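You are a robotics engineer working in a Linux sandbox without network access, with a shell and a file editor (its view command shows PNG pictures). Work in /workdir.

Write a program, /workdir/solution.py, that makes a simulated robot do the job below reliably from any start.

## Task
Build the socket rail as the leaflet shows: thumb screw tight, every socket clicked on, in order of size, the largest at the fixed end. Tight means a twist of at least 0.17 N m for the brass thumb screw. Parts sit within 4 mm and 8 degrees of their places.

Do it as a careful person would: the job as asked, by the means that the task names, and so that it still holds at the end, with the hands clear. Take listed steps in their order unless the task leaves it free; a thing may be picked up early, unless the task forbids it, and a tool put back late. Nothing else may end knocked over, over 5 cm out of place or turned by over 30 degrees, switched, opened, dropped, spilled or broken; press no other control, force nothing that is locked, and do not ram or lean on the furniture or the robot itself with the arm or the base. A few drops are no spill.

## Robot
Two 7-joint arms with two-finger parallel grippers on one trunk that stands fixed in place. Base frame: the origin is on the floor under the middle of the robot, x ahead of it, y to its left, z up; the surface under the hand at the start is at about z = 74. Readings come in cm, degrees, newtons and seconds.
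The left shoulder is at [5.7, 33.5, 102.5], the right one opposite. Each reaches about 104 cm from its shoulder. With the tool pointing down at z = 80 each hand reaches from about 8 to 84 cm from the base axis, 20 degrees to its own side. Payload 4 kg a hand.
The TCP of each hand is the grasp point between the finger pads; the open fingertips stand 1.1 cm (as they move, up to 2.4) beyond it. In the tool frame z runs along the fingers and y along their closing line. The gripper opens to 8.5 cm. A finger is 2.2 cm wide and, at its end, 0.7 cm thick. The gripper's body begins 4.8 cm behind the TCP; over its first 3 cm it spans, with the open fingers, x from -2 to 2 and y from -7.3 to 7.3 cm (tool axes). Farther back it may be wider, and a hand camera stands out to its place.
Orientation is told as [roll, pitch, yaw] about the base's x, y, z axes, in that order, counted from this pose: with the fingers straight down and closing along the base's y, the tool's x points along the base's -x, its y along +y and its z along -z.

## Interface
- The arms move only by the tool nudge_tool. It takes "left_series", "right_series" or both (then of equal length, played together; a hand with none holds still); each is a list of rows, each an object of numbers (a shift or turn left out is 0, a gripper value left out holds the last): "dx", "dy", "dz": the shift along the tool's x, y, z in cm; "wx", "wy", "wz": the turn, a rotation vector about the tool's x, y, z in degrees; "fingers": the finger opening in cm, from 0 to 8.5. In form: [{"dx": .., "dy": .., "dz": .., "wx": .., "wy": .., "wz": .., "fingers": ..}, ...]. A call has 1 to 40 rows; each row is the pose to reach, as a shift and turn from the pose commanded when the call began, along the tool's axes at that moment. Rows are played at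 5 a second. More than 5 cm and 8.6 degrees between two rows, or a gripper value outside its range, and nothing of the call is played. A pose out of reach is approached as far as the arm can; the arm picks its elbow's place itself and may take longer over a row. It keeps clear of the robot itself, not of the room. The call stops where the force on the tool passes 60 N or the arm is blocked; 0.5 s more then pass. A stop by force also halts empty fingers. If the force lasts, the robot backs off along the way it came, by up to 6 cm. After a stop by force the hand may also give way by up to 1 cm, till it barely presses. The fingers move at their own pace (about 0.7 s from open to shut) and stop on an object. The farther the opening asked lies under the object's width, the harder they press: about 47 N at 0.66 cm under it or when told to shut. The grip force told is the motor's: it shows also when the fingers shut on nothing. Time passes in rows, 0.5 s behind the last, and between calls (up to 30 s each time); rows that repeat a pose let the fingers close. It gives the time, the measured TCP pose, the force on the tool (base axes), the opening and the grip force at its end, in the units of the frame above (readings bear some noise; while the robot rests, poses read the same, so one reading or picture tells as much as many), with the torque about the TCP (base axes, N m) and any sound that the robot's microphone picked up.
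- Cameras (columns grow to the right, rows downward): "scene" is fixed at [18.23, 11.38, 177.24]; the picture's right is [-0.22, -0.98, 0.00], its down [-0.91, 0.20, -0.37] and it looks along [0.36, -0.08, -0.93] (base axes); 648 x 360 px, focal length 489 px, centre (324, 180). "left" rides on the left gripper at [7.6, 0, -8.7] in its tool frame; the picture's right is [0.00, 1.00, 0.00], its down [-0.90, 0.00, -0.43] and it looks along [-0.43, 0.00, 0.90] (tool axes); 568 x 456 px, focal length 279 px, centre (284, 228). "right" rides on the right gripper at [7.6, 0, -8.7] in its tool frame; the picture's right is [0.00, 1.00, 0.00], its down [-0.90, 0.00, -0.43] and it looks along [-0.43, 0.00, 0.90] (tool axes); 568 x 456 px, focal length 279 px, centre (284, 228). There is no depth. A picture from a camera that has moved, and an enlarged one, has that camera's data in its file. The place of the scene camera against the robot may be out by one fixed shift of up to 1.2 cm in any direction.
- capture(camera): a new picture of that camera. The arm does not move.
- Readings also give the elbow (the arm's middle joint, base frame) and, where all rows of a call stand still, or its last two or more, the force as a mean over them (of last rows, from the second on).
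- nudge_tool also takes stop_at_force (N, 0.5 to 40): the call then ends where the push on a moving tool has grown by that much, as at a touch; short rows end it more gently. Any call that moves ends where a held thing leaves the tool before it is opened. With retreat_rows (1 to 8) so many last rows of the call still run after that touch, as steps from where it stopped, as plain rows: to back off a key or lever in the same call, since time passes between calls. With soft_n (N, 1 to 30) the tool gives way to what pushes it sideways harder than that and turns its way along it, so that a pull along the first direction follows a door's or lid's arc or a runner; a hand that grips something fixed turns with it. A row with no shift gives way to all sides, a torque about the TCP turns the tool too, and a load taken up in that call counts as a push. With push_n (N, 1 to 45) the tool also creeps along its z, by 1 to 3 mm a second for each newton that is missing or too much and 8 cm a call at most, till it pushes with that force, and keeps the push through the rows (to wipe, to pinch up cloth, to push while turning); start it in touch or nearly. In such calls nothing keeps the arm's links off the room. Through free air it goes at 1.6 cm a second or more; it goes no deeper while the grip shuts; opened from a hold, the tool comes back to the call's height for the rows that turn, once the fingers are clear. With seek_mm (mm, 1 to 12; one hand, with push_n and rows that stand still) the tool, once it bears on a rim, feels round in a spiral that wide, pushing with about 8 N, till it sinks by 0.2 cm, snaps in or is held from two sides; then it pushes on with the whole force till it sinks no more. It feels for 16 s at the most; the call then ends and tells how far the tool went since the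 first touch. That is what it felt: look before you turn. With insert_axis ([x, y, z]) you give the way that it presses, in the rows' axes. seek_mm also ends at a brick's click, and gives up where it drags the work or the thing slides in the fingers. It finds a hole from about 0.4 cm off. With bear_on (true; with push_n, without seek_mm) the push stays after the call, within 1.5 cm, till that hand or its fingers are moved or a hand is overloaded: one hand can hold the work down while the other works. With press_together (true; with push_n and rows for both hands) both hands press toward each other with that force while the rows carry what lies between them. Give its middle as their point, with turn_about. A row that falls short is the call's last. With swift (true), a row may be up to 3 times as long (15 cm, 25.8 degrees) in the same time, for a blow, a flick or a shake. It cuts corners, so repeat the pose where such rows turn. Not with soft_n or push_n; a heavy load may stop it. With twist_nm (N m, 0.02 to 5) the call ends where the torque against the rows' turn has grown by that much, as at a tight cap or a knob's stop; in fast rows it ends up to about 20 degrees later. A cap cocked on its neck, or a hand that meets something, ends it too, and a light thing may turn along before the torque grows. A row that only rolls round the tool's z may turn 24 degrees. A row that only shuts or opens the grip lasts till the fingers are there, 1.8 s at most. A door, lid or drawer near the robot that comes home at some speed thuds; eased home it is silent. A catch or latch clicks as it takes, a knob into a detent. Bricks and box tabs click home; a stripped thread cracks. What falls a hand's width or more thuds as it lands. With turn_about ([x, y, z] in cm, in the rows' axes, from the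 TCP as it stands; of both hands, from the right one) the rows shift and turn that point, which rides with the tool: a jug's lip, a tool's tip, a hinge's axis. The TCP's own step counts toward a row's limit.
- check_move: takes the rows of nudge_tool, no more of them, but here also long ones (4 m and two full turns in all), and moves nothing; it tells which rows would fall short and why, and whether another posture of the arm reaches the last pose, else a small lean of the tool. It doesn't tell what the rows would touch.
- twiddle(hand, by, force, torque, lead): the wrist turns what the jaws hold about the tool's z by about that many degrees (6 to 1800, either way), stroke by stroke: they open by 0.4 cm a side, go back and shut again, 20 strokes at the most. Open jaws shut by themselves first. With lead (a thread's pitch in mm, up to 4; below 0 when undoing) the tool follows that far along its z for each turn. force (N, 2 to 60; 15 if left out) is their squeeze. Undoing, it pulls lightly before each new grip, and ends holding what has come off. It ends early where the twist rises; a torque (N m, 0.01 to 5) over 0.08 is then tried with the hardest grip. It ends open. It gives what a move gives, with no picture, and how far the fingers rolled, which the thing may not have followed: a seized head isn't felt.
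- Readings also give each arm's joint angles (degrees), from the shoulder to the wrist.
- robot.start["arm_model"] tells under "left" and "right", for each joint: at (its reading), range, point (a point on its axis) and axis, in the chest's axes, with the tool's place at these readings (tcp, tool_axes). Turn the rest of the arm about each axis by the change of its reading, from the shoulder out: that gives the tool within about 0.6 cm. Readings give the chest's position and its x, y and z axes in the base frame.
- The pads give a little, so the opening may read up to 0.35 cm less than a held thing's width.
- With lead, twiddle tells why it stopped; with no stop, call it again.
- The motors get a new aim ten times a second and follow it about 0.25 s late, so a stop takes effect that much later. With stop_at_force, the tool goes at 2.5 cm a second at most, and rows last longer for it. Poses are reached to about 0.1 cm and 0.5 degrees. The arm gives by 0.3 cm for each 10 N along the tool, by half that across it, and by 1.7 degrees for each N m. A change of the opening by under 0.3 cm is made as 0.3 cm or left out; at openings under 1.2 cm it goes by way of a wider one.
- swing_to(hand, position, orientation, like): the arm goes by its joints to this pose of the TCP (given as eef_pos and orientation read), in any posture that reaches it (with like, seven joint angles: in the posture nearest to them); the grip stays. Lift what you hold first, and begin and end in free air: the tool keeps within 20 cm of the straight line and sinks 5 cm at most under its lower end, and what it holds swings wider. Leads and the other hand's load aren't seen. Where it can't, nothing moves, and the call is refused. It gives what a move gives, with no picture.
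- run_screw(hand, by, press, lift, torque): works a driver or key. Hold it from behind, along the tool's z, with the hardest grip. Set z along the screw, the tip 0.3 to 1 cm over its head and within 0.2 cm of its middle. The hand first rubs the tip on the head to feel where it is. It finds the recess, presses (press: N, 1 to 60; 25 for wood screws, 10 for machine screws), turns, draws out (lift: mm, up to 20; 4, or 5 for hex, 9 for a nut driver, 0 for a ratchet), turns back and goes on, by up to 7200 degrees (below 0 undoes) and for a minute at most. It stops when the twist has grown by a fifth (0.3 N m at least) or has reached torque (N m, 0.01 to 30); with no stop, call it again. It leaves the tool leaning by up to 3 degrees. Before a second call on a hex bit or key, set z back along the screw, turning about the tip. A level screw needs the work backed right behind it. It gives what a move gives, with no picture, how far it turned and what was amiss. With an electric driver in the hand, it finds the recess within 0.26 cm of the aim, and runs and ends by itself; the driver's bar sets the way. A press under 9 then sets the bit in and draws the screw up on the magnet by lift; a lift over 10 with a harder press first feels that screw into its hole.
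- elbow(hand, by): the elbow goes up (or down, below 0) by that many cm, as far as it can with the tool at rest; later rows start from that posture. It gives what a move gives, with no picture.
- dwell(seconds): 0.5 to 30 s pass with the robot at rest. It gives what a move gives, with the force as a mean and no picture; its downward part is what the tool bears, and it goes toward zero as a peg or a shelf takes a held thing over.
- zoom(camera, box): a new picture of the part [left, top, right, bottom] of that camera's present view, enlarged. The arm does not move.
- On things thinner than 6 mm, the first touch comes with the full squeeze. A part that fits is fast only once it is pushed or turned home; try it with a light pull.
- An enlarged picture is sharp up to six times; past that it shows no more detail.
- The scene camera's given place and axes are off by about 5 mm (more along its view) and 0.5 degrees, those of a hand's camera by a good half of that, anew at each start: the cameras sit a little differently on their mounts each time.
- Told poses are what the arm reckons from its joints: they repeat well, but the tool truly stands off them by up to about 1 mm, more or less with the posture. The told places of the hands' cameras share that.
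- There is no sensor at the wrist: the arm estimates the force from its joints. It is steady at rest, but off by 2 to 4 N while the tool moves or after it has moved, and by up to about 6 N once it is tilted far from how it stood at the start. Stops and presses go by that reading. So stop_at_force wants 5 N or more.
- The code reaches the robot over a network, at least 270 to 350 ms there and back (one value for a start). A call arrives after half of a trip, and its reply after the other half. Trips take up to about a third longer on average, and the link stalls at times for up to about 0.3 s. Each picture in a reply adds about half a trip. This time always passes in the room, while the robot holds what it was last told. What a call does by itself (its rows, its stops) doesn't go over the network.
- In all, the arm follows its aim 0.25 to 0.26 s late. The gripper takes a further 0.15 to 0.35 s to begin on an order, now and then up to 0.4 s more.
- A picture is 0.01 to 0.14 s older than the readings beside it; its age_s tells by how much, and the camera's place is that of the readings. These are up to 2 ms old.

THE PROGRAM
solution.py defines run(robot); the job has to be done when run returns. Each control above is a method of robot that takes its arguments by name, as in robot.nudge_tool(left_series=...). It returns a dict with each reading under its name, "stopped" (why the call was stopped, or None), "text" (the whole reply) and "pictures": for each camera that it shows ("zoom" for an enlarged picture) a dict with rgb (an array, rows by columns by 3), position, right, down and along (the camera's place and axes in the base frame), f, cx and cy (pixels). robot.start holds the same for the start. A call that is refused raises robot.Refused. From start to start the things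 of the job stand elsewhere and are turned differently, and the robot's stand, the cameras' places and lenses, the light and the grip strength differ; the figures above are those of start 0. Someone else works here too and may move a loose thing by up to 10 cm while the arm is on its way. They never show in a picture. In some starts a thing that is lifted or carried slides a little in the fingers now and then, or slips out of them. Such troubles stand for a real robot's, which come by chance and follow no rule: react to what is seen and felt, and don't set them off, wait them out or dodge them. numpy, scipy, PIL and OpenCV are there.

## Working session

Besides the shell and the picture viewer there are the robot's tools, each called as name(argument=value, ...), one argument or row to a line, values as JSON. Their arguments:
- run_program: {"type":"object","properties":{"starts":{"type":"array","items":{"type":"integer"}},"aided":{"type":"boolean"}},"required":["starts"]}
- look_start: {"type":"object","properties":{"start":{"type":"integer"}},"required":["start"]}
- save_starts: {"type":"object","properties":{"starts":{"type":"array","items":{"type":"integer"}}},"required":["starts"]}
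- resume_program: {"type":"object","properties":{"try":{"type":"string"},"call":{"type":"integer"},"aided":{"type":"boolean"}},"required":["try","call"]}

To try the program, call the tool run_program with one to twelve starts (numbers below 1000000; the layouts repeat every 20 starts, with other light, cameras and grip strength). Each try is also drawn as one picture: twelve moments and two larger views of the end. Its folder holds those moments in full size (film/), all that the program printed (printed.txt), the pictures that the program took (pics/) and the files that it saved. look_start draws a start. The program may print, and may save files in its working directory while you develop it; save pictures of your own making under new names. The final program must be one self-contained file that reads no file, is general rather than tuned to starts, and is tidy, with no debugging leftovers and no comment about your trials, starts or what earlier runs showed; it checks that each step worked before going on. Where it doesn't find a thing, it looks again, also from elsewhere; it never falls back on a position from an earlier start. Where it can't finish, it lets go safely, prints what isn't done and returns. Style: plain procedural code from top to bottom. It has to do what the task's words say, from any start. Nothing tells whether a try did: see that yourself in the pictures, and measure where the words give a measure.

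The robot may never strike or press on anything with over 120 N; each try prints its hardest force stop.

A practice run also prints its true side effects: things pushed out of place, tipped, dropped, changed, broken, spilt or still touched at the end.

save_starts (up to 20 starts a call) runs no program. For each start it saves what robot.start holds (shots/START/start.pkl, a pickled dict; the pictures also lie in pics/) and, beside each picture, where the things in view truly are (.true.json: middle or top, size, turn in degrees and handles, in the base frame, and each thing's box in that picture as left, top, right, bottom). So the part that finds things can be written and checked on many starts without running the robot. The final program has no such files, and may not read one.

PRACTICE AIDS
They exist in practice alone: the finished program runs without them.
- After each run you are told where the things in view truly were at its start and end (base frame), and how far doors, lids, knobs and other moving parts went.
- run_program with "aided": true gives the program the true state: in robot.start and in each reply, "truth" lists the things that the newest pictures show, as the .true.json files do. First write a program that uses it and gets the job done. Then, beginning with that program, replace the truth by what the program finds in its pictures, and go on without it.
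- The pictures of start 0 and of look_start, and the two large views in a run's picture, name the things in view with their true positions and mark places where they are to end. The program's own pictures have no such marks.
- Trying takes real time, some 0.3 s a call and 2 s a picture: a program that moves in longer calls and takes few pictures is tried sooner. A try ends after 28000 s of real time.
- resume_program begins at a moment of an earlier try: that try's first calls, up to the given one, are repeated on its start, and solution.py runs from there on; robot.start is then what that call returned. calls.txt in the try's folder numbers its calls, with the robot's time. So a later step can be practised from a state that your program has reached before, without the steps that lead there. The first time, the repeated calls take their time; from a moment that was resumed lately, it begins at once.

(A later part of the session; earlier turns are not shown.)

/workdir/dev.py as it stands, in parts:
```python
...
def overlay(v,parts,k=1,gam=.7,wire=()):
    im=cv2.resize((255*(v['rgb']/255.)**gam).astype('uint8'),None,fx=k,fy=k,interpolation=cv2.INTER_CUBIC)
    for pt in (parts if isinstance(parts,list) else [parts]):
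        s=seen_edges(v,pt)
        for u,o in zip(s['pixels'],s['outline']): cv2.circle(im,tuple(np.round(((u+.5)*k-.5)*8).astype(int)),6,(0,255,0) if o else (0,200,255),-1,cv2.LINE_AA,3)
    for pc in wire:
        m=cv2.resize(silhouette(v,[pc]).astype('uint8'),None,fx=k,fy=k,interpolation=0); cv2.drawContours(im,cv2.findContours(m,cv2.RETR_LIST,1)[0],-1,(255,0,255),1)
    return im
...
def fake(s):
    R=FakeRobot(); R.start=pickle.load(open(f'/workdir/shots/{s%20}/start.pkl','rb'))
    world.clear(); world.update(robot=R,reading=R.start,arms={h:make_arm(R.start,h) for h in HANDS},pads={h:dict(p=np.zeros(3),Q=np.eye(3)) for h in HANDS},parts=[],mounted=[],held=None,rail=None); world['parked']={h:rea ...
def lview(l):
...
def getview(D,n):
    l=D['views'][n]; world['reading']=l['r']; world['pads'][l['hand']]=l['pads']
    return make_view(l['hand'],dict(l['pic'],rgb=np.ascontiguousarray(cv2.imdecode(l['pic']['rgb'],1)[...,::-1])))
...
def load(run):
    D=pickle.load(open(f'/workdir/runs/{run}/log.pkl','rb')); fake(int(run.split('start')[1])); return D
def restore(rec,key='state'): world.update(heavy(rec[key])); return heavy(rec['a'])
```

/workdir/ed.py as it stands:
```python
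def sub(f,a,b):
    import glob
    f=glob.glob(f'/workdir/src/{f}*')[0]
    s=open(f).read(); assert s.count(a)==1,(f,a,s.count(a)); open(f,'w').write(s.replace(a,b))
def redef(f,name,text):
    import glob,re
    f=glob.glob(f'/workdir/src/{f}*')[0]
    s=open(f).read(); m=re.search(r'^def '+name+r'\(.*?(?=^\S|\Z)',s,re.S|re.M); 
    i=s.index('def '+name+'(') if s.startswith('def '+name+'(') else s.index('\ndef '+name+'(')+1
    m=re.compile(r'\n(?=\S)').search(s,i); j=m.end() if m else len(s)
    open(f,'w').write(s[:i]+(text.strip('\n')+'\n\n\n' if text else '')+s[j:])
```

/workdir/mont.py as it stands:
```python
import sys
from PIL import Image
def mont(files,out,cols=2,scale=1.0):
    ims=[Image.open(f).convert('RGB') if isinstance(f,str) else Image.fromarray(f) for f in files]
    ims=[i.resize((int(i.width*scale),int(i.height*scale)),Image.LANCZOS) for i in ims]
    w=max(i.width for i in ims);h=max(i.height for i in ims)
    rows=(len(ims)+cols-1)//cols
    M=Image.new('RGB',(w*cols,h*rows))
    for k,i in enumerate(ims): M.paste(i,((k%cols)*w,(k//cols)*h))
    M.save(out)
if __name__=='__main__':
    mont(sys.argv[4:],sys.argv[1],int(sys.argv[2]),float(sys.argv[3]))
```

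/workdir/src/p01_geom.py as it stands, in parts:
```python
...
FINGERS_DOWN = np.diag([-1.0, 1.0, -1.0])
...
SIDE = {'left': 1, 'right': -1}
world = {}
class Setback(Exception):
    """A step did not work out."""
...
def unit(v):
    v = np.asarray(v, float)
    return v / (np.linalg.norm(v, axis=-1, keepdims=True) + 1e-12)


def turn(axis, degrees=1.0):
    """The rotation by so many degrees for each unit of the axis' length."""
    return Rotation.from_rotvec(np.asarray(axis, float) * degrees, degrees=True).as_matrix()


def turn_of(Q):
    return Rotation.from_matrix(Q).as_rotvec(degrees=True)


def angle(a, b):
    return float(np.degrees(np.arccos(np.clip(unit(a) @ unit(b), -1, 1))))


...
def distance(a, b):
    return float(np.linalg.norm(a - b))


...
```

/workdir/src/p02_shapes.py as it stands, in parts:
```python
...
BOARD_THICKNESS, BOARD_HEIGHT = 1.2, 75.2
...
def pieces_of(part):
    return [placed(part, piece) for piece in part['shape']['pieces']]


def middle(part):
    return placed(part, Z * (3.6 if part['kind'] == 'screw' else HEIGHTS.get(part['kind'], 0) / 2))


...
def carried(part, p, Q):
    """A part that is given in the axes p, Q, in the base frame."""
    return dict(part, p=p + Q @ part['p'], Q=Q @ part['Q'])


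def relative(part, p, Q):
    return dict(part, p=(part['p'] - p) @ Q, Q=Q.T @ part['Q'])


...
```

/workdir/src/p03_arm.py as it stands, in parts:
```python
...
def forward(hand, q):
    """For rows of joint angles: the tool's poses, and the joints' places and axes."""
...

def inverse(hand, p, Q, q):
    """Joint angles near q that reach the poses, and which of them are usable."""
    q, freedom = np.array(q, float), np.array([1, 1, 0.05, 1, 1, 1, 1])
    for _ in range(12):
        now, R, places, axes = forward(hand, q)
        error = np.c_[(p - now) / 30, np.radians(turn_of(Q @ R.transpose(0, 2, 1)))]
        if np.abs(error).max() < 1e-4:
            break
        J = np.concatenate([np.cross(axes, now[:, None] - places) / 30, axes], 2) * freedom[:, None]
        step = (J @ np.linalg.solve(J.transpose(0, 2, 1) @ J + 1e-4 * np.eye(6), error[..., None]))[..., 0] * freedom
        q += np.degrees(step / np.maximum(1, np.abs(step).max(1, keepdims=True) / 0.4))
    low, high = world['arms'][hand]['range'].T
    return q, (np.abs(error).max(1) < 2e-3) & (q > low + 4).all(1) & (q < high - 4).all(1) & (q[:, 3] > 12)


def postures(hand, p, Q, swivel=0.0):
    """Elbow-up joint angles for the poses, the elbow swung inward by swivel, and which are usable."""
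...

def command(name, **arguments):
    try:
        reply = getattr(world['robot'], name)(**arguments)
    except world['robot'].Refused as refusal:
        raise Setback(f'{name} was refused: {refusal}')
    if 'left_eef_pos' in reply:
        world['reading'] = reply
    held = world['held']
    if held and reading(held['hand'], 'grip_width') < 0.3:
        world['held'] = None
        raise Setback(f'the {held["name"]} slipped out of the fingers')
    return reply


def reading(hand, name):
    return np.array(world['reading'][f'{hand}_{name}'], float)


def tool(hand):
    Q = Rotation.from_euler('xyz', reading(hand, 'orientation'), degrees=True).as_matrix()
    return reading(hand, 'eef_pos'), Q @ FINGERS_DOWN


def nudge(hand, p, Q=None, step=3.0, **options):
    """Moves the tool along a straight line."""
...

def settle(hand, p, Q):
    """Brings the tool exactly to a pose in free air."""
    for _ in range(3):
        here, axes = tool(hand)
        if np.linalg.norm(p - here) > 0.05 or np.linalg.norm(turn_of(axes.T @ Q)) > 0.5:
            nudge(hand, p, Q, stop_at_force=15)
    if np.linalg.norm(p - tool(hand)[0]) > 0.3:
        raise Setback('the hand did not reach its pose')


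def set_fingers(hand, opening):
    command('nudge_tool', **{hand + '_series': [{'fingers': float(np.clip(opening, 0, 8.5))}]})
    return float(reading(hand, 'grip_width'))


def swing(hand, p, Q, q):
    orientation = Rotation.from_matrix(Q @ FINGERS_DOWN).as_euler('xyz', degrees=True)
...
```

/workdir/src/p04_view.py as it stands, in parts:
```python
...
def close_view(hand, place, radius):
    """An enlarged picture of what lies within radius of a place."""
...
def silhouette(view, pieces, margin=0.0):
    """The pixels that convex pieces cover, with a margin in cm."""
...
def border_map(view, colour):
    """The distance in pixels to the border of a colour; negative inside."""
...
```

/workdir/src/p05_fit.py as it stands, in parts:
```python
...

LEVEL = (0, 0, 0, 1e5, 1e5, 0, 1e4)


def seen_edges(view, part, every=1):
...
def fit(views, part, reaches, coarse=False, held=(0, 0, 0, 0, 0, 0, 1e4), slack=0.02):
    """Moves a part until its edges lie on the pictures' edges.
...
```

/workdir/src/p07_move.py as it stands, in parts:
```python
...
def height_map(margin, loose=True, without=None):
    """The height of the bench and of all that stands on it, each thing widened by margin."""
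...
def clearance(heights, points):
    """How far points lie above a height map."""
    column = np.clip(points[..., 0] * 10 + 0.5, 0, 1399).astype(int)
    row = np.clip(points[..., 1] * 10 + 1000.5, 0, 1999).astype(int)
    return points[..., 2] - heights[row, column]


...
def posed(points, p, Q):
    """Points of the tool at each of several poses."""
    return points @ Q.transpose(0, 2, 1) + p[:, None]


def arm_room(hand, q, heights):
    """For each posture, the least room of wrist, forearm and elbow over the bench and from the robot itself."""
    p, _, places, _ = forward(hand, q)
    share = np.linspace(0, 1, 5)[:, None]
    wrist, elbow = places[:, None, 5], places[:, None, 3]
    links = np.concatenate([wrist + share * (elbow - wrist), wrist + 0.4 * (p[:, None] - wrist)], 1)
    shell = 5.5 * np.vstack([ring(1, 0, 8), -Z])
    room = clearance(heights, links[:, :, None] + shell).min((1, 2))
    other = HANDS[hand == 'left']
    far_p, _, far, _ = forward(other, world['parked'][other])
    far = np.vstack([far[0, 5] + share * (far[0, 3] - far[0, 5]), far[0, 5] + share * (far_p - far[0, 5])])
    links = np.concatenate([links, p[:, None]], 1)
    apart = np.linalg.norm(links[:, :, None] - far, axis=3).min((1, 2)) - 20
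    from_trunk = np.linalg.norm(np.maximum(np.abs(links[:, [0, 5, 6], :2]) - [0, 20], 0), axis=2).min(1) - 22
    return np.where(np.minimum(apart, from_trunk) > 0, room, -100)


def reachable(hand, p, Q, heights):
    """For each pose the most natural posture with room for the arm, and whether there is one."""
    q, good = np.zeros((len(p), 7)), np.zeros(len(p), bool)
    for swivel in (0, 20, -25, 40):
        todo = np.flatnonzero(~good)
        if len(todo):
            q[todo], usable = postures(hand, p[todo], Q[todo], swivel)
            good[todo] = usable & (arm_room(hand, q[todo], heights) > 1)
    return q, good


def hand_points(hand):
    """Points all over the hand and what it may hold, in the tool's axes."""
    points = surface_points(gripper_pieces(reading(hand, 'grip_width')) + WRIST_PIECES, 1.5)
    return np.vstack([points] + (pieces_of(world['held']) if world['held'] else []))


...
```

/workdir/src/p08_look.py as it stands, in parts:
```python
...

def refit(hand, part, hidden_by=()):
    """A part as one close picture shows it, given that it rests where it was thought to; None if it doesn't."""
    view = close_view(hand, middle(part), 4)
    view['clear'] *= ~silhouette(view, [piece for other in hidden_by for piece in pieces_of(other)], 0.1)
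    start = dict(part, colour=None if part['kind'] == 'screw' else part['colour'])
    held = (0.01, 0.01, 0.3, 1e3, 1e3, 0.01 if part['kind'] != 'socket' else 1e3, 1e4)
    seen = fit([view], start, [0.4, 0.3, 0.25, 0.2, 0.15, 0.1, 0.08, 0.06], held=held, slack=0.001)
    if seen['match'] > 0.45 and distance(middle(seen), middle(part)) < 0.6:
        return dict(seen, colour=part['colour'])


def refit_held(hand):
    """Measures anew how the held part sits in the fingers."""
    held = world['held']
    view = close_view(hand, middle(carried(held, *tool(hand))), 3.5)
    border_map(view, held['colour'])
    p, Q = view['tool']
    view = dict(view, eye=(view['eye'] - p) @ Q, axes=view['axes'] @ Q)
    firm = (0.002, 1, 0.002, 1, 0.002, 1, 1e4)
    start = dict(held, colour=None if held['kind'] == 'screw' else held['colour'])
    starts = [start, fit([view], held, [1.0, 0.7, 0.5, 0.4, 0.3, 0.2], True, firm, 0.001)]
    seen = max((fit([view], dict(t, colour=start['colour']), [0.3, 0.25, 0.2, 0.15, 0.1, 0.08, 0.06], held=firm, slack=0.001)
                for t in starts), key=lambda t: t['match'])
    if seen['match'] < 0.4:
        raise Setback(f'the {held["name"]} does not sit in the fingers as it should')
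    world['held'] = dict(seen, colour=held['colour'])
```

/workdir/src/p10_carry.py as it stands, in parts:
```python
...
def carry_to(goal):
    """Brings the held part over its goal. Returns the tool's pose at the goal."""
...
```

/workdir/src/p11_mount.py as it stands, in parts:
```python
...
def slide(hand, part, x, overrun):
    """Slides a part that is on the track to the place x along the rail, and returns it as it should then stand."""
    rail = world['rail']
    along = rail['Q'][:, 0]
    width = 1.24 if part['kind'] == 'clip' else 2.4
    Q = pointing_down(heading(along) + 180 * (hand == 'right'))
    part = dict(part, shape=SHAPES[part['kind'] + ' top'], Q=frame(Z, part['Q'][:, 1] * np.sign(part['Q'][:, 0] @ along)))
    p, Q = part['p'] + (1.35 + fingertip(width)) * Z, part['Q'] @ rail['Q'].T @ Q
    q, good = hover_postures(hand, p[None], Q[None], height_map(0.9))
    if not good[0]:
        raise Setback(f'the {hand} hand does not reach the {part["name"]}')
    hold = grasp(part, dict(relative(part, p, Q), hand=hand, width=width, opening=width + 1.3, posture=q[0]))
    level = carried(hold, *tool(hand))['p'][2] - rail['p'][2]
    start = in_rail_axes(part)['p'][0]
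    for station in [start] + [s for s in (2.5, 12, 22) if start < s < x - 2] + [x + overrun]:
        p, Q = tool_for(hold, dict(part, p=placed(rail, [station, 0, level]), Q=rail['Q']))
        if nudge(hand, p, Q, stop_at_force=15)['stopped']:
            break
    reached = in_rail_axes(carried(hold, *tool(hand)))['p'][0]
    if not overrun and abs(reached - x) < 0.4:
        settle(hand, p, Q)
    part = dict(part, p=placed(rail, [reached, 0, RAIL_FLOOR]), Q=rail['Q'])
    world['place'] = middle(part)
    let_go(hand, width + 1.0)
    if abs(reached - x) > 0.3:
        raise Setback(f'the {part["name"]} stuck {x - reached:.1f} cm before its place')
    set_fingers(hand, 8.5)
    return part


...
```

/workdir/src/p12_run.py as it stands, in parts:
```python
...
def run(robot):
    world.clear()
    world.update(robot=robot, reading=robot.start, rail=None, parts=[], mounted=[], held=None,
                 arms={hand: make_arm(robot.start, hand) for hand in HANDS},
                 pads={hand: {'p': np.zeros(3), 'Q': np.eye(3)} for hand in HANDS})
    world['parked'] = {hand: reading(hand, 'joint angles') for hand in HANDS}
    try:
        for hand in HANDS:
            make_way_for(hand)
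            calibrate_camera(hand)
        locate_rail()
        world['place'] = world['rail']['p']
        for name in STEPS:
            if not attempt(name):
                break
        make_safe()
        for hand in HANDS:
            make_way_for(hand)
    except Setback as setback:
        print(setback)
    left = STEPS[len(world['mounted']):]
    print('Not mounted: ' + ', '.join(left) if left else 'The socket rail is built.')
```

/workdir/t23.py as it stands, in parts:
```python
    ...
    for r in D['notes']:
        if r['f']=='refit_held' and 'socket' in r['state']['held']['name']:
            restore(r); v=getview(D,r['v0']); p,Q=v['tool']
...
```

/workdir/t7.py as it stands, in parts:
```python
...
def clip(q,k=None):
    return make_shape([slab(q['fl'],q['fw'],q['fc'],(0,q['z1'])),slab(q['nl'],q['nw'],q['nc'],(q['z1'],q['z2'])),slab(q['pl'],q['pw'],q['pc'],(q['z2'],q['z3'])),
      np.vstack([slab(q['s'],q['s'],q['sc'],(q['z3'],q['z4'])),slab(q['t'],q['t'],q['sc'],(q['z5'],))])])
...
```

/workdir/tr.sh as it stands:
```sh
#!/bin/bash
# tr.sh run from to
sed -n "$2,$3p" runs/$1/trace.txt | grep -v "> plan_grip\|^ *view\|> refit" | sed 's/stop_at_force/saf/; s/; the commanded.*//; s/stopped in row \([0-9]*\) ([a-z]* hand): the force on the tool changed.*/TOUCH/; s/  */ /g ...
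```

```bash
cd /workdir && cp -r src bak/src_b && cat > e_fix1.py <<'E'
from ed import *
redef('p03','inverse','''
def inverse(hand, p, Q, q):
    """Joint angles near q that reach the poses, and which of them are usable. With no Q, the wrist keeps its angles."""
    q, freedom = np.array(q, float), np.array([1, 1, 0, 1, 0, 0, 0] if Q is None else [1, 1, 0.05, 1, 1, 1, 1])
    size = 3 if Q is None else 6
    for _ in range(12):
        now, R, places, axes = forward(hand, q)
        error = np.c_[(p - now) / 30, np.radians(turn_of((R if Q is None else Q) @ R.transpose(0, 2, 1)))][:, :size]
        if np.abs(error).max() < 1e-4:
            break
        J = np.concatenate([np.cross(axes, now[:, None] - places) / 30, axes], 2)[..., :size] * freedom[:, None]
        step = (J @ np.linalg.solve(J.transpose(0, 2, 1) @ J + 1e-4 * np.eye(size), error[..., None]))[..., 0] * freedom
        q += np.degrees(step / np.maximum(1, np.abs(step).max(1, keepdims=True) / 0.4))
    low, high = world['arms'][hand]['range'].T
    return q, (np.abs(error).max(1) < 2e-3) & (q > low + 4).all(1) & (q < high - 4).all(1) & (q[:, 3] > 12)
''')
redef('p03','command','''
def command(name, **arguments):
    try:
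        reply = getattr(world['robot'], name)(**arguments)
    except world['robot'].Refused as refusal:
        if 'like' in arguments:
            world['refused'].append(arguments['like'])
        raise Setback(f'{name} was refused: {refusal}')
    if 'left_eef_pos' in reply:
        world['reading'] = reply
    held = world['held']
    if held and (reading(held['hand'], 'grip_width') < 0.3 or 'left the tool' in reply['text']):
        world['place'] = np.r_[middle(carried(held, *tool(held['hand'])))[:2], BOARD_HEIGHT + 1.5]
        world['held'] = None
        raise Setback(f'the {held["name"]} slipped out of the fingers')
    return reply
''')
redef('p03','settle','''
def settle(hand, p, Q):
    """Brings the tool closely to a pose in free air."""
    for tolerance in (0.07, 0.1, 0.13):
        here, axes = tool(hand)
        if distance(p, here) > tolerance or np.linalg.norm(turn_of(axes.T @ Q)) > 0.8:
            nudge(hand, p, Q, stop_at_force=15)
    if distance(p, tool(hand)[0]) > 0.3:
        raise Setback('the hand did not reach its pose')
''')
redef('p03','set_fingers','''
def set_fingers(hand, opening):
    if min(opening, reading(hand, 'grip_width')) < 8.4:
        command('nudge_tool', **{hand + '_series': [{'fingers': float(np.clip(opening, 0, 8.5))}]})
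    return float(reading(hand, 'grip_width'))
''')
sub('p07','''    from_trunk = np.linalg.norm(np.maximum(np.abs(links[:, [0, 5, 6], :2]) - [0, 20], 0), axis=2).min(1) - 22
''','''    from_trunk = np.linalg.norm(np.maximum(np.abs(links[..., :2]) - [0, 20], 0), axis=2)
    from_trunk = (from_trunk - np.interp(links[..., 2], (106, 116), (29, 22)))[:, [0, 5, 6]].min(1)
''')
sub('p07','''            good[todo] = usable & (arm_room(hand, q[todo], heights) > 1)
''','''            for refused in world['refused']:
                usable &= np.abs(q[todo] - refused)[:, :6].max(1) > 12
            good[todo] = usable & (arm_room(hand, q[todo], heights) > 1)
''')
redef('p07','travel','''
def can_swing(hand, q_from, q_to, points, heights):
    """Whether the joints' direct way keeps the tool near the straight line, and hand and arm clear."""
    q = np.linspace(q_from, q_to, 3 + int(np.abs(q_to - q_from).max() / 4))
    p, Q = forward(hand, q)[:2]
    off = p - np.linspace(p[0], p[-1], len(p))
    return (np.abs(off).max() < 12 and -2.5 < off[:, 2].min() and off[:, 2].max() < (3 if world['held'] else 12)
            and clearance(heights, posed(points, p, Q)).min() > 1.0 and arm_room(hand, q, heights).min() > -1)


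def travel(hand, p, Q, q):
    """Takes the tool to a pose and posture along a low path that clears everything."""
    heights, points = np.maximum(height_map(2.0), BOARD_HEIGHT + 2.8), hand_points(hand)
    start, q_start = tool(hand)[0], reading(hand, 'joint angles')
    count = 3 + int(max(distance(p, start) / 2, np.abs(q - q_start).max() / 6))
    share = np.linspace(0, 1, count)[:, None]
    seeds = q_start + share * (q - q_start)
    line = start + share * (p - start)
    home = unit(np.array([45, SIDE[hand] * 15, 95]) - line) * np.sin(np.pi * share) ** 0.5
    routes = []
    for path in [line + pull * home for pull in (0, 6, 14, 24)] + [forward(hand, seeds)[0]]:
        (joints, usable), lift = inverse(hand, path, None, seeds), 0
        for _ in range(3):
            lack = 2.0 - clearance(heights, posed(points, *forward(hand, joints)[:2])).min(1)
            lift = lift + ndimage.maximum_filter1d(np.maximum(lack, 0), 3)
            joints, usable = inverse(hand, path + lift[:, None] * Z, None, joints)
        if usable[1:-1].all() and (arm_room(hand, joints, heights)[1:-1] > -1).all():
            routes.append((lift.max() + 2 * len(routes), joints, lift))
    if not routes:
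        world['refused'].append(q)
        raise Setback(f'the {hand} arm has no clear way')
    _, joints, lift = min(routes, key=lambda route: route[0])
    stations = [(*[v[0] for v in forward(hand, j)[:2]], j) for j in joints]
    for k, (end, axes, posture) in ((0, (*tool(hand), q_start)), (-1, (p, Q, q))):
        over, usable = inverse(hand, (end + lift[k] * Z)[None], axes[None], posture[None])
        if usable[0] and np.abs(over[0] - posture).max() < 25:
            stations[k] = end + lift[k] * Z, axes, over[0]
    stations = [station for station in stations if abs(station[2][5]) > 10] + [(p, Q, q)]
    k = -1
    while k < len(stations) - 1:
        now = reading(hand, 'joint angles')
        k = next((j for j in range(len(stations) - 1, k + 1, -1) if can_swing(hand, now, stations[j][2], points, heights)), k + 1)
        if k == len(stations) - 1 or np.abs(stations[k][2] - now).max() > 0.5:
            swing(hand, *stations[k])
''')
sub('p12',"rail=None, parts=[], mounted=[], held=None,","rail=None, parts=[], mounted=[], held=None, refused=[],")
E
python3 e_fix1.py; sed -i 's/parts=\[\],mounted=\[\],held=None,rail=None/parts=[],mounted=[],held=None,rail=None,refused=[]/' dev.py
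cat > t21.py <<'E'
exec(open('dev.py').read())
N=[0,0]
def swing(hand,p,Q,q):
    q0=reading(hand,'joint angles'); qs=np.linspace(q0,q,30); P,R=forward(hand,qs)[:2]
    c=clearance(H,posed(hand_points(hand),P,R)).min()
    N[0]+=1
    if V or c<0.5: print('    ',p,q.round(),'lean %.0f'%angle(Q[:,2],-Z),'clear %.1f'%c,'zmax %.1f'%P[:,2].max())
    r=dict(world['reading']); r[hand+'_joint angles']=q; r[hand+'_eef_pos']=p; r[hand+'_orientation']=Rotation.from_matrix(Q @ FINGERS_DOWN).as_euler('xyz', degrees=True); world['reading']=r
for run in sys.argv[1:]:
    D=load(run); seen=0
    for r in D['notes']:
        if r['f']=='set_down':
            a=restore(r); h=world['held']['hand']; H=height_map(0.5)
            V='refused' in r.get('e','') and seen<7
            if V: print(run,r['n'],'from',tool(h)[0],reading(h,'joint angles')); seen+=1
            N[1]+=1; t=time.time()
            try: carry_to(a[0])
            except Setback as e: print(r['n'],'!!',e)
    print(N,time.time()-t)
E
python3 t21.py 013_start0 013_start1
```

```text
013_start0 790 from [69.01 34.91 81.57] [11.  47.9  0.9 88.  46.5 35.7 86.8]
     [69.01 34.91 82.88] [11. 47.  1. 88. 45. 37. 89.] lean 31 clear 3.5 zmax 82.9
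     [65.92 34.85 83.18] [  4.  39.   1. 104.  50.  13.  66.] lean 30 clear 3.1 zmax 83.2
     [61.27 34.76 83.78] [-11.  36.   0. 121.  54. -20.  35.] lean 39 clear 2.8 zmax 83.8
     [57.4  34.69 83.74] [-24.  42.   0. 130.  58. -48.  10.] lean 53 clear 4.0 zmax 83.8
     [55.86 34.66 83.24] [-30.  46.   0. 133.  60. -60.  -1.] lean 60 clear 5.0 zmax 84.7
013_start0 839 from [55.9  33.3  80.88] [ 26.1  53.5  -0.1 133.8 -53.4 -64.4  -6.8]
     [55.9  33.3  82.12] [ 26.  51.  -0. 134. -54. -63.  -5.] lean 60 clear 3.7 zmax 82.1
     [56.16 33.65 83.3 ] [ 15.  36.  -0. 129. -59. -32. -32.] lean 42 clear 4.0 zmax 83.3
     [56.33 33.88 83.68] [  4.  31.  -0. 124. -62. -10. -49.] lean 31 clear 4.4 zmax 83.7
     [56.6  34.23 83.46] [-14.  31.   0. 117. -67.  22. -75.] lean 30 clear 4.2 zmax 85.0
013_start0 846 from [56.34 33.87 87.91] [  -3.3   26.5   -9.2  113.1 -147.5  -22.3   31.5]
     [56.1  34.23 83.46] [-14.  31.   0. 118. -68.  22. -74.] lean 30 clear 6.5 zmax 89.1
013_start0 978 from [58.84 43.15 79.74] [-21.7  56.1  -0.2 136.6  19.5 -71.8   5.4]
     [58.84 43.15 82.16] [-22.  51.  -0. 138.  20. -68.   4.] lean 60 clear 3.6 zmax 82.2
     [59.37 42.83 83.58] [-20.  36.  -0. 124.  47. -23.  52.] lean 40 clear 4.7 zmax 83.6
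     [59.49 42.76 83.87] [-16.  34.  -0. 120.  53. -13.  63.] lean 35 clear 5.9 zmax 83.9
     [59.79 42.59 82.58] [ -3.  34.  -0. 113.  68.  14.  89.] lean 30 clear 5.0 zmax 84.1
013_start0 986 from [59.64 42.7  88.26] [ -8.2  28.7   7.1 108.9 152.7 -19.6 -17.9]
     [59.79 42.59 82.58] [ -3.  34.  -0. 113.  68.  14.  89.] lean 30 clear 6.5 zmax 88.9
013_start0 1043 from [56.71 43.44 79.69] [-24.9  57.2  -1.  139.8  21.4 -75.2   8. ]
     [56.71 43.44 82.09] [-25.  52.  -1. 141.  22. -72.   6.] lean 60 clear 3.6 zmax 82.1
     [57.35 43.26 83.51] [-23.  35.  -0. 126.  52. -25.  49.] lean 40 clear 4.6 zmax 83.5
     [57.5  43.22 83.84] [-19.  33.  -0. 122.  59. -14.  58.] lean 34 clear 5.9 zmax 83.8
     [57.85 43.13 83.93] [ -4.  33.   0. 117.  77.  13.  80.] lean 30 clear 4.7 zmax 83.9
     [57.85 43.13 82.59] [ -4.  32.   0. 117.  76.  13.  81.] lean 30 clear 6.3 zmax 84.1
013_start0 1051 from [57.6  43.19 88.3 ] [-11.7  27.5   4.8 109.6 155.5 -22.6 -18.9]
     [57.35 42.63 82.59] [ -3.  32.   0. 118.  78.  13.  78.] lean 30 clear 6.5 zmax 88.5
[82, 40] 0.04380154609680176
013_start1 743 from [66.39 35.82 80.69] [ -4.4  45.5   0.2 120.6   6.4 -33.9 -22.7]
     [66.39 35.82 83.29] [ -4.  41.   0. 121.   7. -30. -24.] lean 48 clear 3.3 zmax 83.3
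     [66.24 36.85 83.92] [ -1.  38.   0. 113. -27. -11. -30.] lean 39 clear 6.0 zmax 83.9
     [66.09 37.87 84.34] [-10.  38.   0. 106. -60.  11. -37.] lean 32 clear 4.9 zmax 84.3
     [65.97 38.73 83.85] [-21.  42.   0. 106. -88.  30. -43.] lean 42 clear 5.0 zmax 84.3
     [65.94 38.9  83.62] [-22.  44.   0. 107. -93.  34. -43.] lean 45 clear 6.3 zmax 83.8
     [65.94 38.9  82.28] [-22.  43.   0. 107. -93.  34. -44.] lean 45 clear 6.3 zmax 83.8
013_start1 937 from [59.17 31.68 81.03] [ 13.5  54.5   0.9 138.2 -21.  -72.   -5.8]
     [59.17 31.68 82.31] [ 14.  52.   1. 139. -21. -70.  -5.] lean 61 clear 3.5 zmax 82.3
     [59.69 30.79 83.83] [ 11.  35.   0. 125. -41. -23. -50.] lean 40 clear 4.3 zmax 83.8
     [59.81 30.59 84.15] [  8.  33.   0. 121. -45. -12. -60.] lean 35 clear 4.7 zmax 84.2
     [60.15 29.99 84.17] [ -7.  33.  -0. 112. -59.  20. -90.] lean 30 clear 4.0 zmax 85.7
013_start1 944 from [59.88 30.42 88.63] [  -0.7   28.2   -9.   109.6 -149.5  -20.    26.4]
     [60.15 29.99 84.17] [ -7.  34.  -0. 112. -65.  19. -84.] lean 30 clear 5.0 zmax 89.5
     [60.15 29.99 84.17] [ -7.  33.  -0. 112. -59.  20. -90.] lean 30 clear 5.0 zmax 85.7
[127, 59] 0.09040284156799316
```

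```bash
cd /workdir && cat > e_fix2.py <<'E'
from ed import *
redef('p08','refit','''
def refit(hand, part, hidden_by=()):
    """A part as one close picture shows it, given that it rests where it was thought to; None if it doesn't."""
    view = close_view(hand, middle(part), 4)
    view['clear'] *= ~silhouette(view, [piece for other in hidden_by for piece in pieces_of(other)], 0.1)
    held = (0.01, 0.01, 0.3, 1e3, 1e3, 0.01 if part['kind'] != 'socket' else 1e3, 1e4)
    for colour, least in ((part['colour'], 0.45), (None, 0.55))[part['kind'] == 'screw':]:
        seen = fit([view], dict(part, colour=colour), NARROWING, held=held, slack=0.001)
        if seen['match'] > least - 0.1 * (part['kind'] == 'screw') and distance(middle(seen), middle(part)) < 0.6:
            return dict(seen, colour=part['colour'])
''')
redef('p08','refit_held','''
def refit_held(hand):
    """Measures anew how the held part sits in the fingers."""
    held = world['held']
    view = close_view(hand, middle(carried(held, *tool(hand))), 3.5)
    p, Q = view['tool']
    border_map(view, held['colour'])
    view = dict(view, eye=(view['eye'] - p) @ Q, axes=view['axes'] @ Q)
    shifted, turned = (0.002, 1, 0.002, 10, 10, 10, 1e4), (0.002, 1, 0.002, 1, 0.002, 1, 1e4)
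    colour = None if held['kind'] == 'screw' else held['colour']
    tries = []
    for freedom, doubt in ((shifted, 0), (turned, 0.05)):
        for start in (held, fit([view], held, [1.0, 0.7, 0.5, 0.4, 0.3, 0.2], True, freedom, 0.001)):
            seen = fit([view], dict(start, colour=colour), NARROWING, held=freedom, slack=0.001)
            tries.append((seen['match'] - doubt, seen))
    match, seen = max(tries, key=lambda t: t[0])
    if match < 0.4:
        raise Setback(f'the {held["name"]} does not sit in the fingers as it should')
    world['held'] = dict(seen, colour=held['colour'])
''')
sub('p05',"LEVEL = (0, 0, 0, 1e5, 1e5, 0, 1e4)\n","LEVEL = (0, 0, 0, 1e5, 1e5, 0, 1e4)\nNARROWING = [0.4, 0.3, 0.25, 0.2, 0.15, 0.1, 0.08, 0.06]\n")
E
python3 e_fix2.py; cat > t26.py <<'E'
exec(open('dev.py').read())
rng=np.random.default_rng(0)
for run in sys.argv[1:]:
    D=load(run)
    for r in D['notes']:
        if r['f']=='refit_held':
            restore(r); v=getview(D,r['v0']); close_view=lambda *a:v; h=world['held']['hand']; h0=world['held']
            refit_held(h); ref=world['held']; out=[]
            for dx,dz,a in ((0,.4,0),(.3,0,0),(0,0,3),(0,0,-6),(.2,.5,10),(-.3,-.3,-15),(0,0,25)):
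                R=turn(Y,a); c=np.array([0,0,1.9]); world['held']=dict(h0,p=c+R@(h0['p']-c)+[dx,0,dz],Q=R@h0['Q'])
                try: refit_held(h); s=world['held']; out.append('%.2f/%.0f'%(distance(s['p'],ref['p']),angle(s['Q'][:,2],ref['Q'][:,2])))
                except Setback: out.append('  --  ')
            print(h0['name'],ref['p']-h0['p'],'%.1f m%.2f'%(angle(h0['Q'][:,2],ref['Q'][:,2]),ref['match']),*out)
E
python3 t26.py 013_start0 013_start1
```

```text
screw [-0.01 -0.   -0.01] 0.9 m0.86 0.11/0 0.03/0 0.04/0 0.08/0   --     --   0.09/24
socket 24 [-0.02 -0.01 -0.03] 0.0 m0.88 0.00/0 0.00/0 0.10/3 0.06/2 0.19/6 0.03/1 0.05/2
socket 22 [-0.04 -0.   -0.08] 0.0 m0.89 0.04/0 0.01/0 0.02/1 0.09/2 0.20/5 0.01/0 0.07/2
socket 21 [ 0.05 -0.   -0.07] 0.0 m0.84 0.02/0 0.02/0 0.16/3 0.05/1 0.38/8 0.19/4 0.22/5
socket 19 [-0.01 -0.02 -0.03] 0.1 m0.83 0.01/0 0.00/0 0.15/3 0.04/1 0.48/10 0.22/4 0.19/4
socket 17 [ 0.06 -0.02 -0.12] 0.0 m0.84 0.01/0 0.00/0 0.19/3 0.21/3 0.37/6 0.14/2 0.03/0
socket 15 [ 0.04 -0.   -0.11] 0.0 m0.88 0.05/0 0.02/0 0.03/0 0.01/0 0.69/10 0.20/2 0.10/1
socket 13 [ 0.03 -0.02 -0.13] 0.0 m0.73 0.01/0 0.01/0 0.24/3 0.21/3 0.24/3 0.19/2 0.07/0
screw [-0.09 -0.    0.67] 2.3 m0.60 0.25/2 0.16/2 0.09/1 0.34/1 0.62/8   --   1.11/17
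socket 24 [-0.03 -0.   -0.05] 0.0 m0.79 0.04/0 0.02/0 0.11/3 0.03/1 0.17/5 0.09/3 0.14/4
socket 22 [ 0.04  0.   -0.08] 0.0 m0.76 0.04/0 0.02/0 0.10/3 0.07/1 0.35/10 0.29/8 0.31/9
socket 21 [ 0.03 -0.   -0.11] 0.0 m0.73 0.04/0 0.02/0 0.12/3 0.12/2 0.42/10 0.29/6 0.30/7
socket 19 [-0.04  0.   -0.07] 0.0 m0.80 0.04/0 0.02/0 0.12/3 0.02/1 0.28/5 0.02/0 0.01/0
socket 17 [-0.01 -0.   -0.1 ] 0.0 m0.83 0.04/0 0.02/0 0.15/3 0.01/0 0.38/6 0.17/3 0.11/2
socket 15 [ 0.02 -0.01 -0.09] 0.0 m0.79 0.01/0 0.00/0 0.20/3 0.04/1 0.40/6 0.23/3 0.09/2
```

```bash
cd /workdir && cat > e_fix3.py <<'E'
from ed import *
redef('p08','refit_held','''
def refit_held(hand):
    """Measures anew how the held part sits in the fingers."""
    held = world['held']
    view = close_view(hand, middle(carried(held, *tool(hand))), 3.5)
    p, Q = view['tool']
    border_map(view, held['colour'])
    view = dict(view, eye=(view['eye'] - p) @ Q, axes=view['axes'] @ Q)
    shifted, turned = (0.002, 1, 0.002, 10, 10, 10, 1e4), (0.002, 1, 0.002, 1, 0.002, 1, 1e4)
    colour = None if held['kind'] == 'screw' else held['colour']
    tries = []
    for degrees in (0, -7, 7, -15, 15, -26, 26):
        swung = carried(relative(held, middle(held), np.eye(3)), middle(held), turn(Y, degrees))
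        for start in (swung, fit([view], swung, [1.0, 0.7, 0.5, 0.4, 0.3, 0.2], True, shifted, 0.001)):
            for freedom in (shifted, turned):
                seen = fit([view], dict(start, colour=colour), NARROWING[1:], held=freedom, slack=0.001)
                tries.append((seen['match'] - 0.04 * (angle(seen['Q'][:, 2], held['Q'][:, 2]) > 0.5), seen))
    match, seen = max(tries, key=lambda t: t[0])
    if match < 0.45:
        raise Setback(f'the {held["name"]} does not sit in the fingers as it should')
    world['held'] = dict(seen, colour=held['colour'])
''')
E
python3 e_fix3.py; time python3 t26.py 013_start0 013_start1
```

```text
screw [-0.01 -0.   -0.01] 0.9 m0.86 0.11/0 0.03/0 0.05/0 0.01/0 1.01/9 0.61/15 0.00/0
socket 24 [-0.02 -0.01 -0.03] 0.0 m0.88 0.00/0 0.00/0 0.06/1 0.04/1 0.06/1 0.00/0 0.03/1
socket 22 [-0.04 -0.   -0.08] 0.0 m0.89 0.02/0 0.01/0 0.04/1 0.04/1 0.06/1 0.01/0 0.03/1
socket 21 [ 0.05 -0.   -0.07] 0.0 m0.84 0.02/0 0.02/0 0.16/3 0.07/1 0.05/1 0.02/0 0.05/1
socket 19 [-0.01 -0.02 -0.03] 0.1 m0.83 0.01/0 0.00/0 0.15/3 0.06/1 0.05/1 0.11/2 0.07/2
socket 17 [ 0.06 -0.02 -0.12] 0.0 m0.84 0.01/0 0.00/0 0.08/1 0.07/1 0.08/1 0.00/0 0.04/0
socket 15 [ 0.04 -0.   -0.11] 0.0 m0.88 0.05/0 0.02/0 0.04/0 0.01/0 0.06/1 0.03/0 0.06/1
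socket 13 [ 0.03 -0.02 -0.13] 0.0 m0.72 0.12/1 0.01/0 0.08/1 0.12/1 0.08/1 0.16/2 0.03/0
screw [0.7  0.   0.67] 13.5 m0.81 1.00/7 1.25/16 0.31/4 0.26/4 0.58/11   --   0.31/4
socket 24 [-0.03 -0.   -0.05] 0.0 m0.78 0.03/0 0.02/0 0.04/2 0.03/1 0.03/1 0.07/2 0.02/0
socket 22 [ 0.04  0.   -0.07] 0.0 m0.76 0.04/0 0.02/0 0.10/3 0.04/1 0.02/0 0.06/1 0.07/1
socket 21 [ 0.03 -0.   -0.11] 0.0 m0.74 0.03/0 0.02/0 0.12/3 0.05/1 0.11/2 0.03/0 0.04/1
socket 19 [-0.04  0.   -0.07] 0.0 m0.80 0.11/2 0.02/0 0.12/3 0.05/1 0.04/1 0.13/2 0.01/0
socket 17 [-0.01 -0.   -0.11] 0.2 m0.84 0.04/0 0.01/0 0.06/1 0.08/1 0.06/1 0.14/2 0.08/1
socket 15 [-0.01 -0.01  0.06] 2.4 m0.83 0.02/0 0.01/0 0.05/1 0.08/1 0.20/3 0.00/0 0.11/2
real	0m25.375s
user	0m25.617s
sys	0m0.096s
```

```bash
cd /workdir && cat > t27.py <<'E'
exec(open('dev.py').read())
ims=[]
for run in sys.argv[1:]:
    D=load(run)
    for r in D['notes']:
        if r['f']=='refit_held' and r['state']['held']['kind']=='screw':
            restore(r); v=getview(D,r['v0']); close_view=lambda *a:v; h=world['held']['hand']; h0=world['held']; p,Q=v['tool']
            refit_held(h)
            ims.append(np.hstack([overlay(v,carried(x,p,Q),1,.7) for x in (h0,world['held'])]))
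cv2.imwrite('o.png',np.vstack(ims)[...,::-1])
E
python3 t27.py 013_start0 013_start1; ./tr.sh 013_start1 596 663 | grep -v "grasp\|^ #.*w [35-8]\." | cut -c1-200
```

```text
> mount_screw #595 screw
 = None 0.1s
 > make_handy #595 <screw [48.86 -36.27 76.49] t88 m0.56/0.00> right
 = <screw [0.2 -0. 1.49] t90 m0.56/0.00 right w2.44 o3.7 c-0.6> 0.2s
 = <screw [48.82 -36.04 76.49] t88 m0.48/0.31> [-0.04 0.14 0.]
 #603 r [48.62 -36.03 77.98] [0. -2.2 177.1] F [1. -0.7 2.1] Mz -0.06 w 2.43
 #604 r [48.68 -36.02 81.51] [0. -2.2 177.1] F [-0.3 -1.1 0.1] Mz -0.17 w 2.43
 > set_down #604 {tilt 90}
 #608 r {'saf': 8} [48.8 -44.71 77.77] [0.2 0.2 -120.1] F [-1.1 -1.8 2.1] Mz 0.0 w 2.43
 #609 r {'saf': 6} [48.92 -44.72 76.8] [-0.1 -0.1 -120.] F [-1.6 0.3 4.6] Mz 0.07 w 2.43
 > look_at #611 [49. -44.5 75.26]
 = <screw [48.96 -44.38 75.37] t90 m0.74/0.00>
 = <screw [-0.14 -0. 1.63] t135 m0.74/0.00 right w2.44 o3.7 c1.3> 0.1s
 = <screw [48.96 -44.39 75.37] t90 m0.75/0.65> [-0. -0.01 -0.]
 #627 r [48.4 -45.49 76.51] [0.1 -45.3 61.1] F [1.2 -0.9 1.5] Mz 0.27 w 2.43
 #628 r [48.31 -45.38 80.] [0.2 -45.2 61.1] F [0.5 0.5 -0.2] Mz -0.03 w 2.43
 = held <screw [-0.17 -0. 1.86] t135 m0.73/0.53 right w2.43 o3.7 c1.3> [-2.73 0. 4.4] axis [0.71 -0. -0.71] was [-2.6 -0. 4.22] [0.71 0. -0.71]
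 #633 r {'saf': 10} [54.32 -17.08 84.45] [0.1 45.1 -89.8] F [2. 3. 0.2] Mz 0.32 w 2.43
 #634 r {'saf': 15} [54.21 -17.04 83.48] [-0.5 45.1 -90.7] F [-0.6 -0.7 1.2] Mz 0.01 w 2.43
 #635 r {'saf': 15} [54.31 -17.03 83.52] [0.2 45. -90.2] F [-0.5 -0.8 0.8] Mz -0.07 w 2.43
 #636 r {'saf': 15} [54.3 -17.02 83.52] [0.2 45. -90.2] F [-0.5 -0.9 0.9] Mz -0.06 w 2.43
 #637 r {'push_n': 8, 'seek_mm': 4} [54.2 -17.18 80.68] [0.5 45.9 -89.] F [1.9 0.9 2.6] Mz 0.19 w 2.43 the right tool went since the first touch: [-0.07, -0.1, -0.01] sto
 #638 r [54.19 -17.18 80.67] [0.5 45.9 -89.] F [1.8 0.6 1.9] Mz 0.24 w 4.05
 #639 r {'saf': 20} [54.12 -17.17 87.2] [0.6 45.8 -88.9] F [-0.7 0.3 -1.4] Mz -0.22 w 4.05
 = <screw [54.22 -15.88 79.54] t0 m0.52/0.53 right w2.43 o3.7 c1.3> [-0.05 -0.03 0.]
 #647 r [54.23 -15.94 81.68] [-0.1 -0.2 -90.5] F [0.1 -2.2 0.9] Mz -0.01 w 2.43
 #651 r [54.23 -15.85 81.4] [0.4 -0.1 124.1] F [0.5 -1.4 0.7] Mz -0.05 w 4.05
 #652 r {'saf': 20} [54.23 -15.81 87.96] [0.4 -0.1 124.1] F [-0.3 -0.7 0.] Mz -0.09 w 4.05
 > confirm #653 right <screw [54.26 -15.85 79.14] t0 m0.73/0.53 right w2.43 o3.7 c1.3> 0.3
 = <screw [54.23 -15.76 79.14] t0 m0.68/0.65 right w2.43 o3.7 c1.3> [-0.04 0.09 0.]
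```

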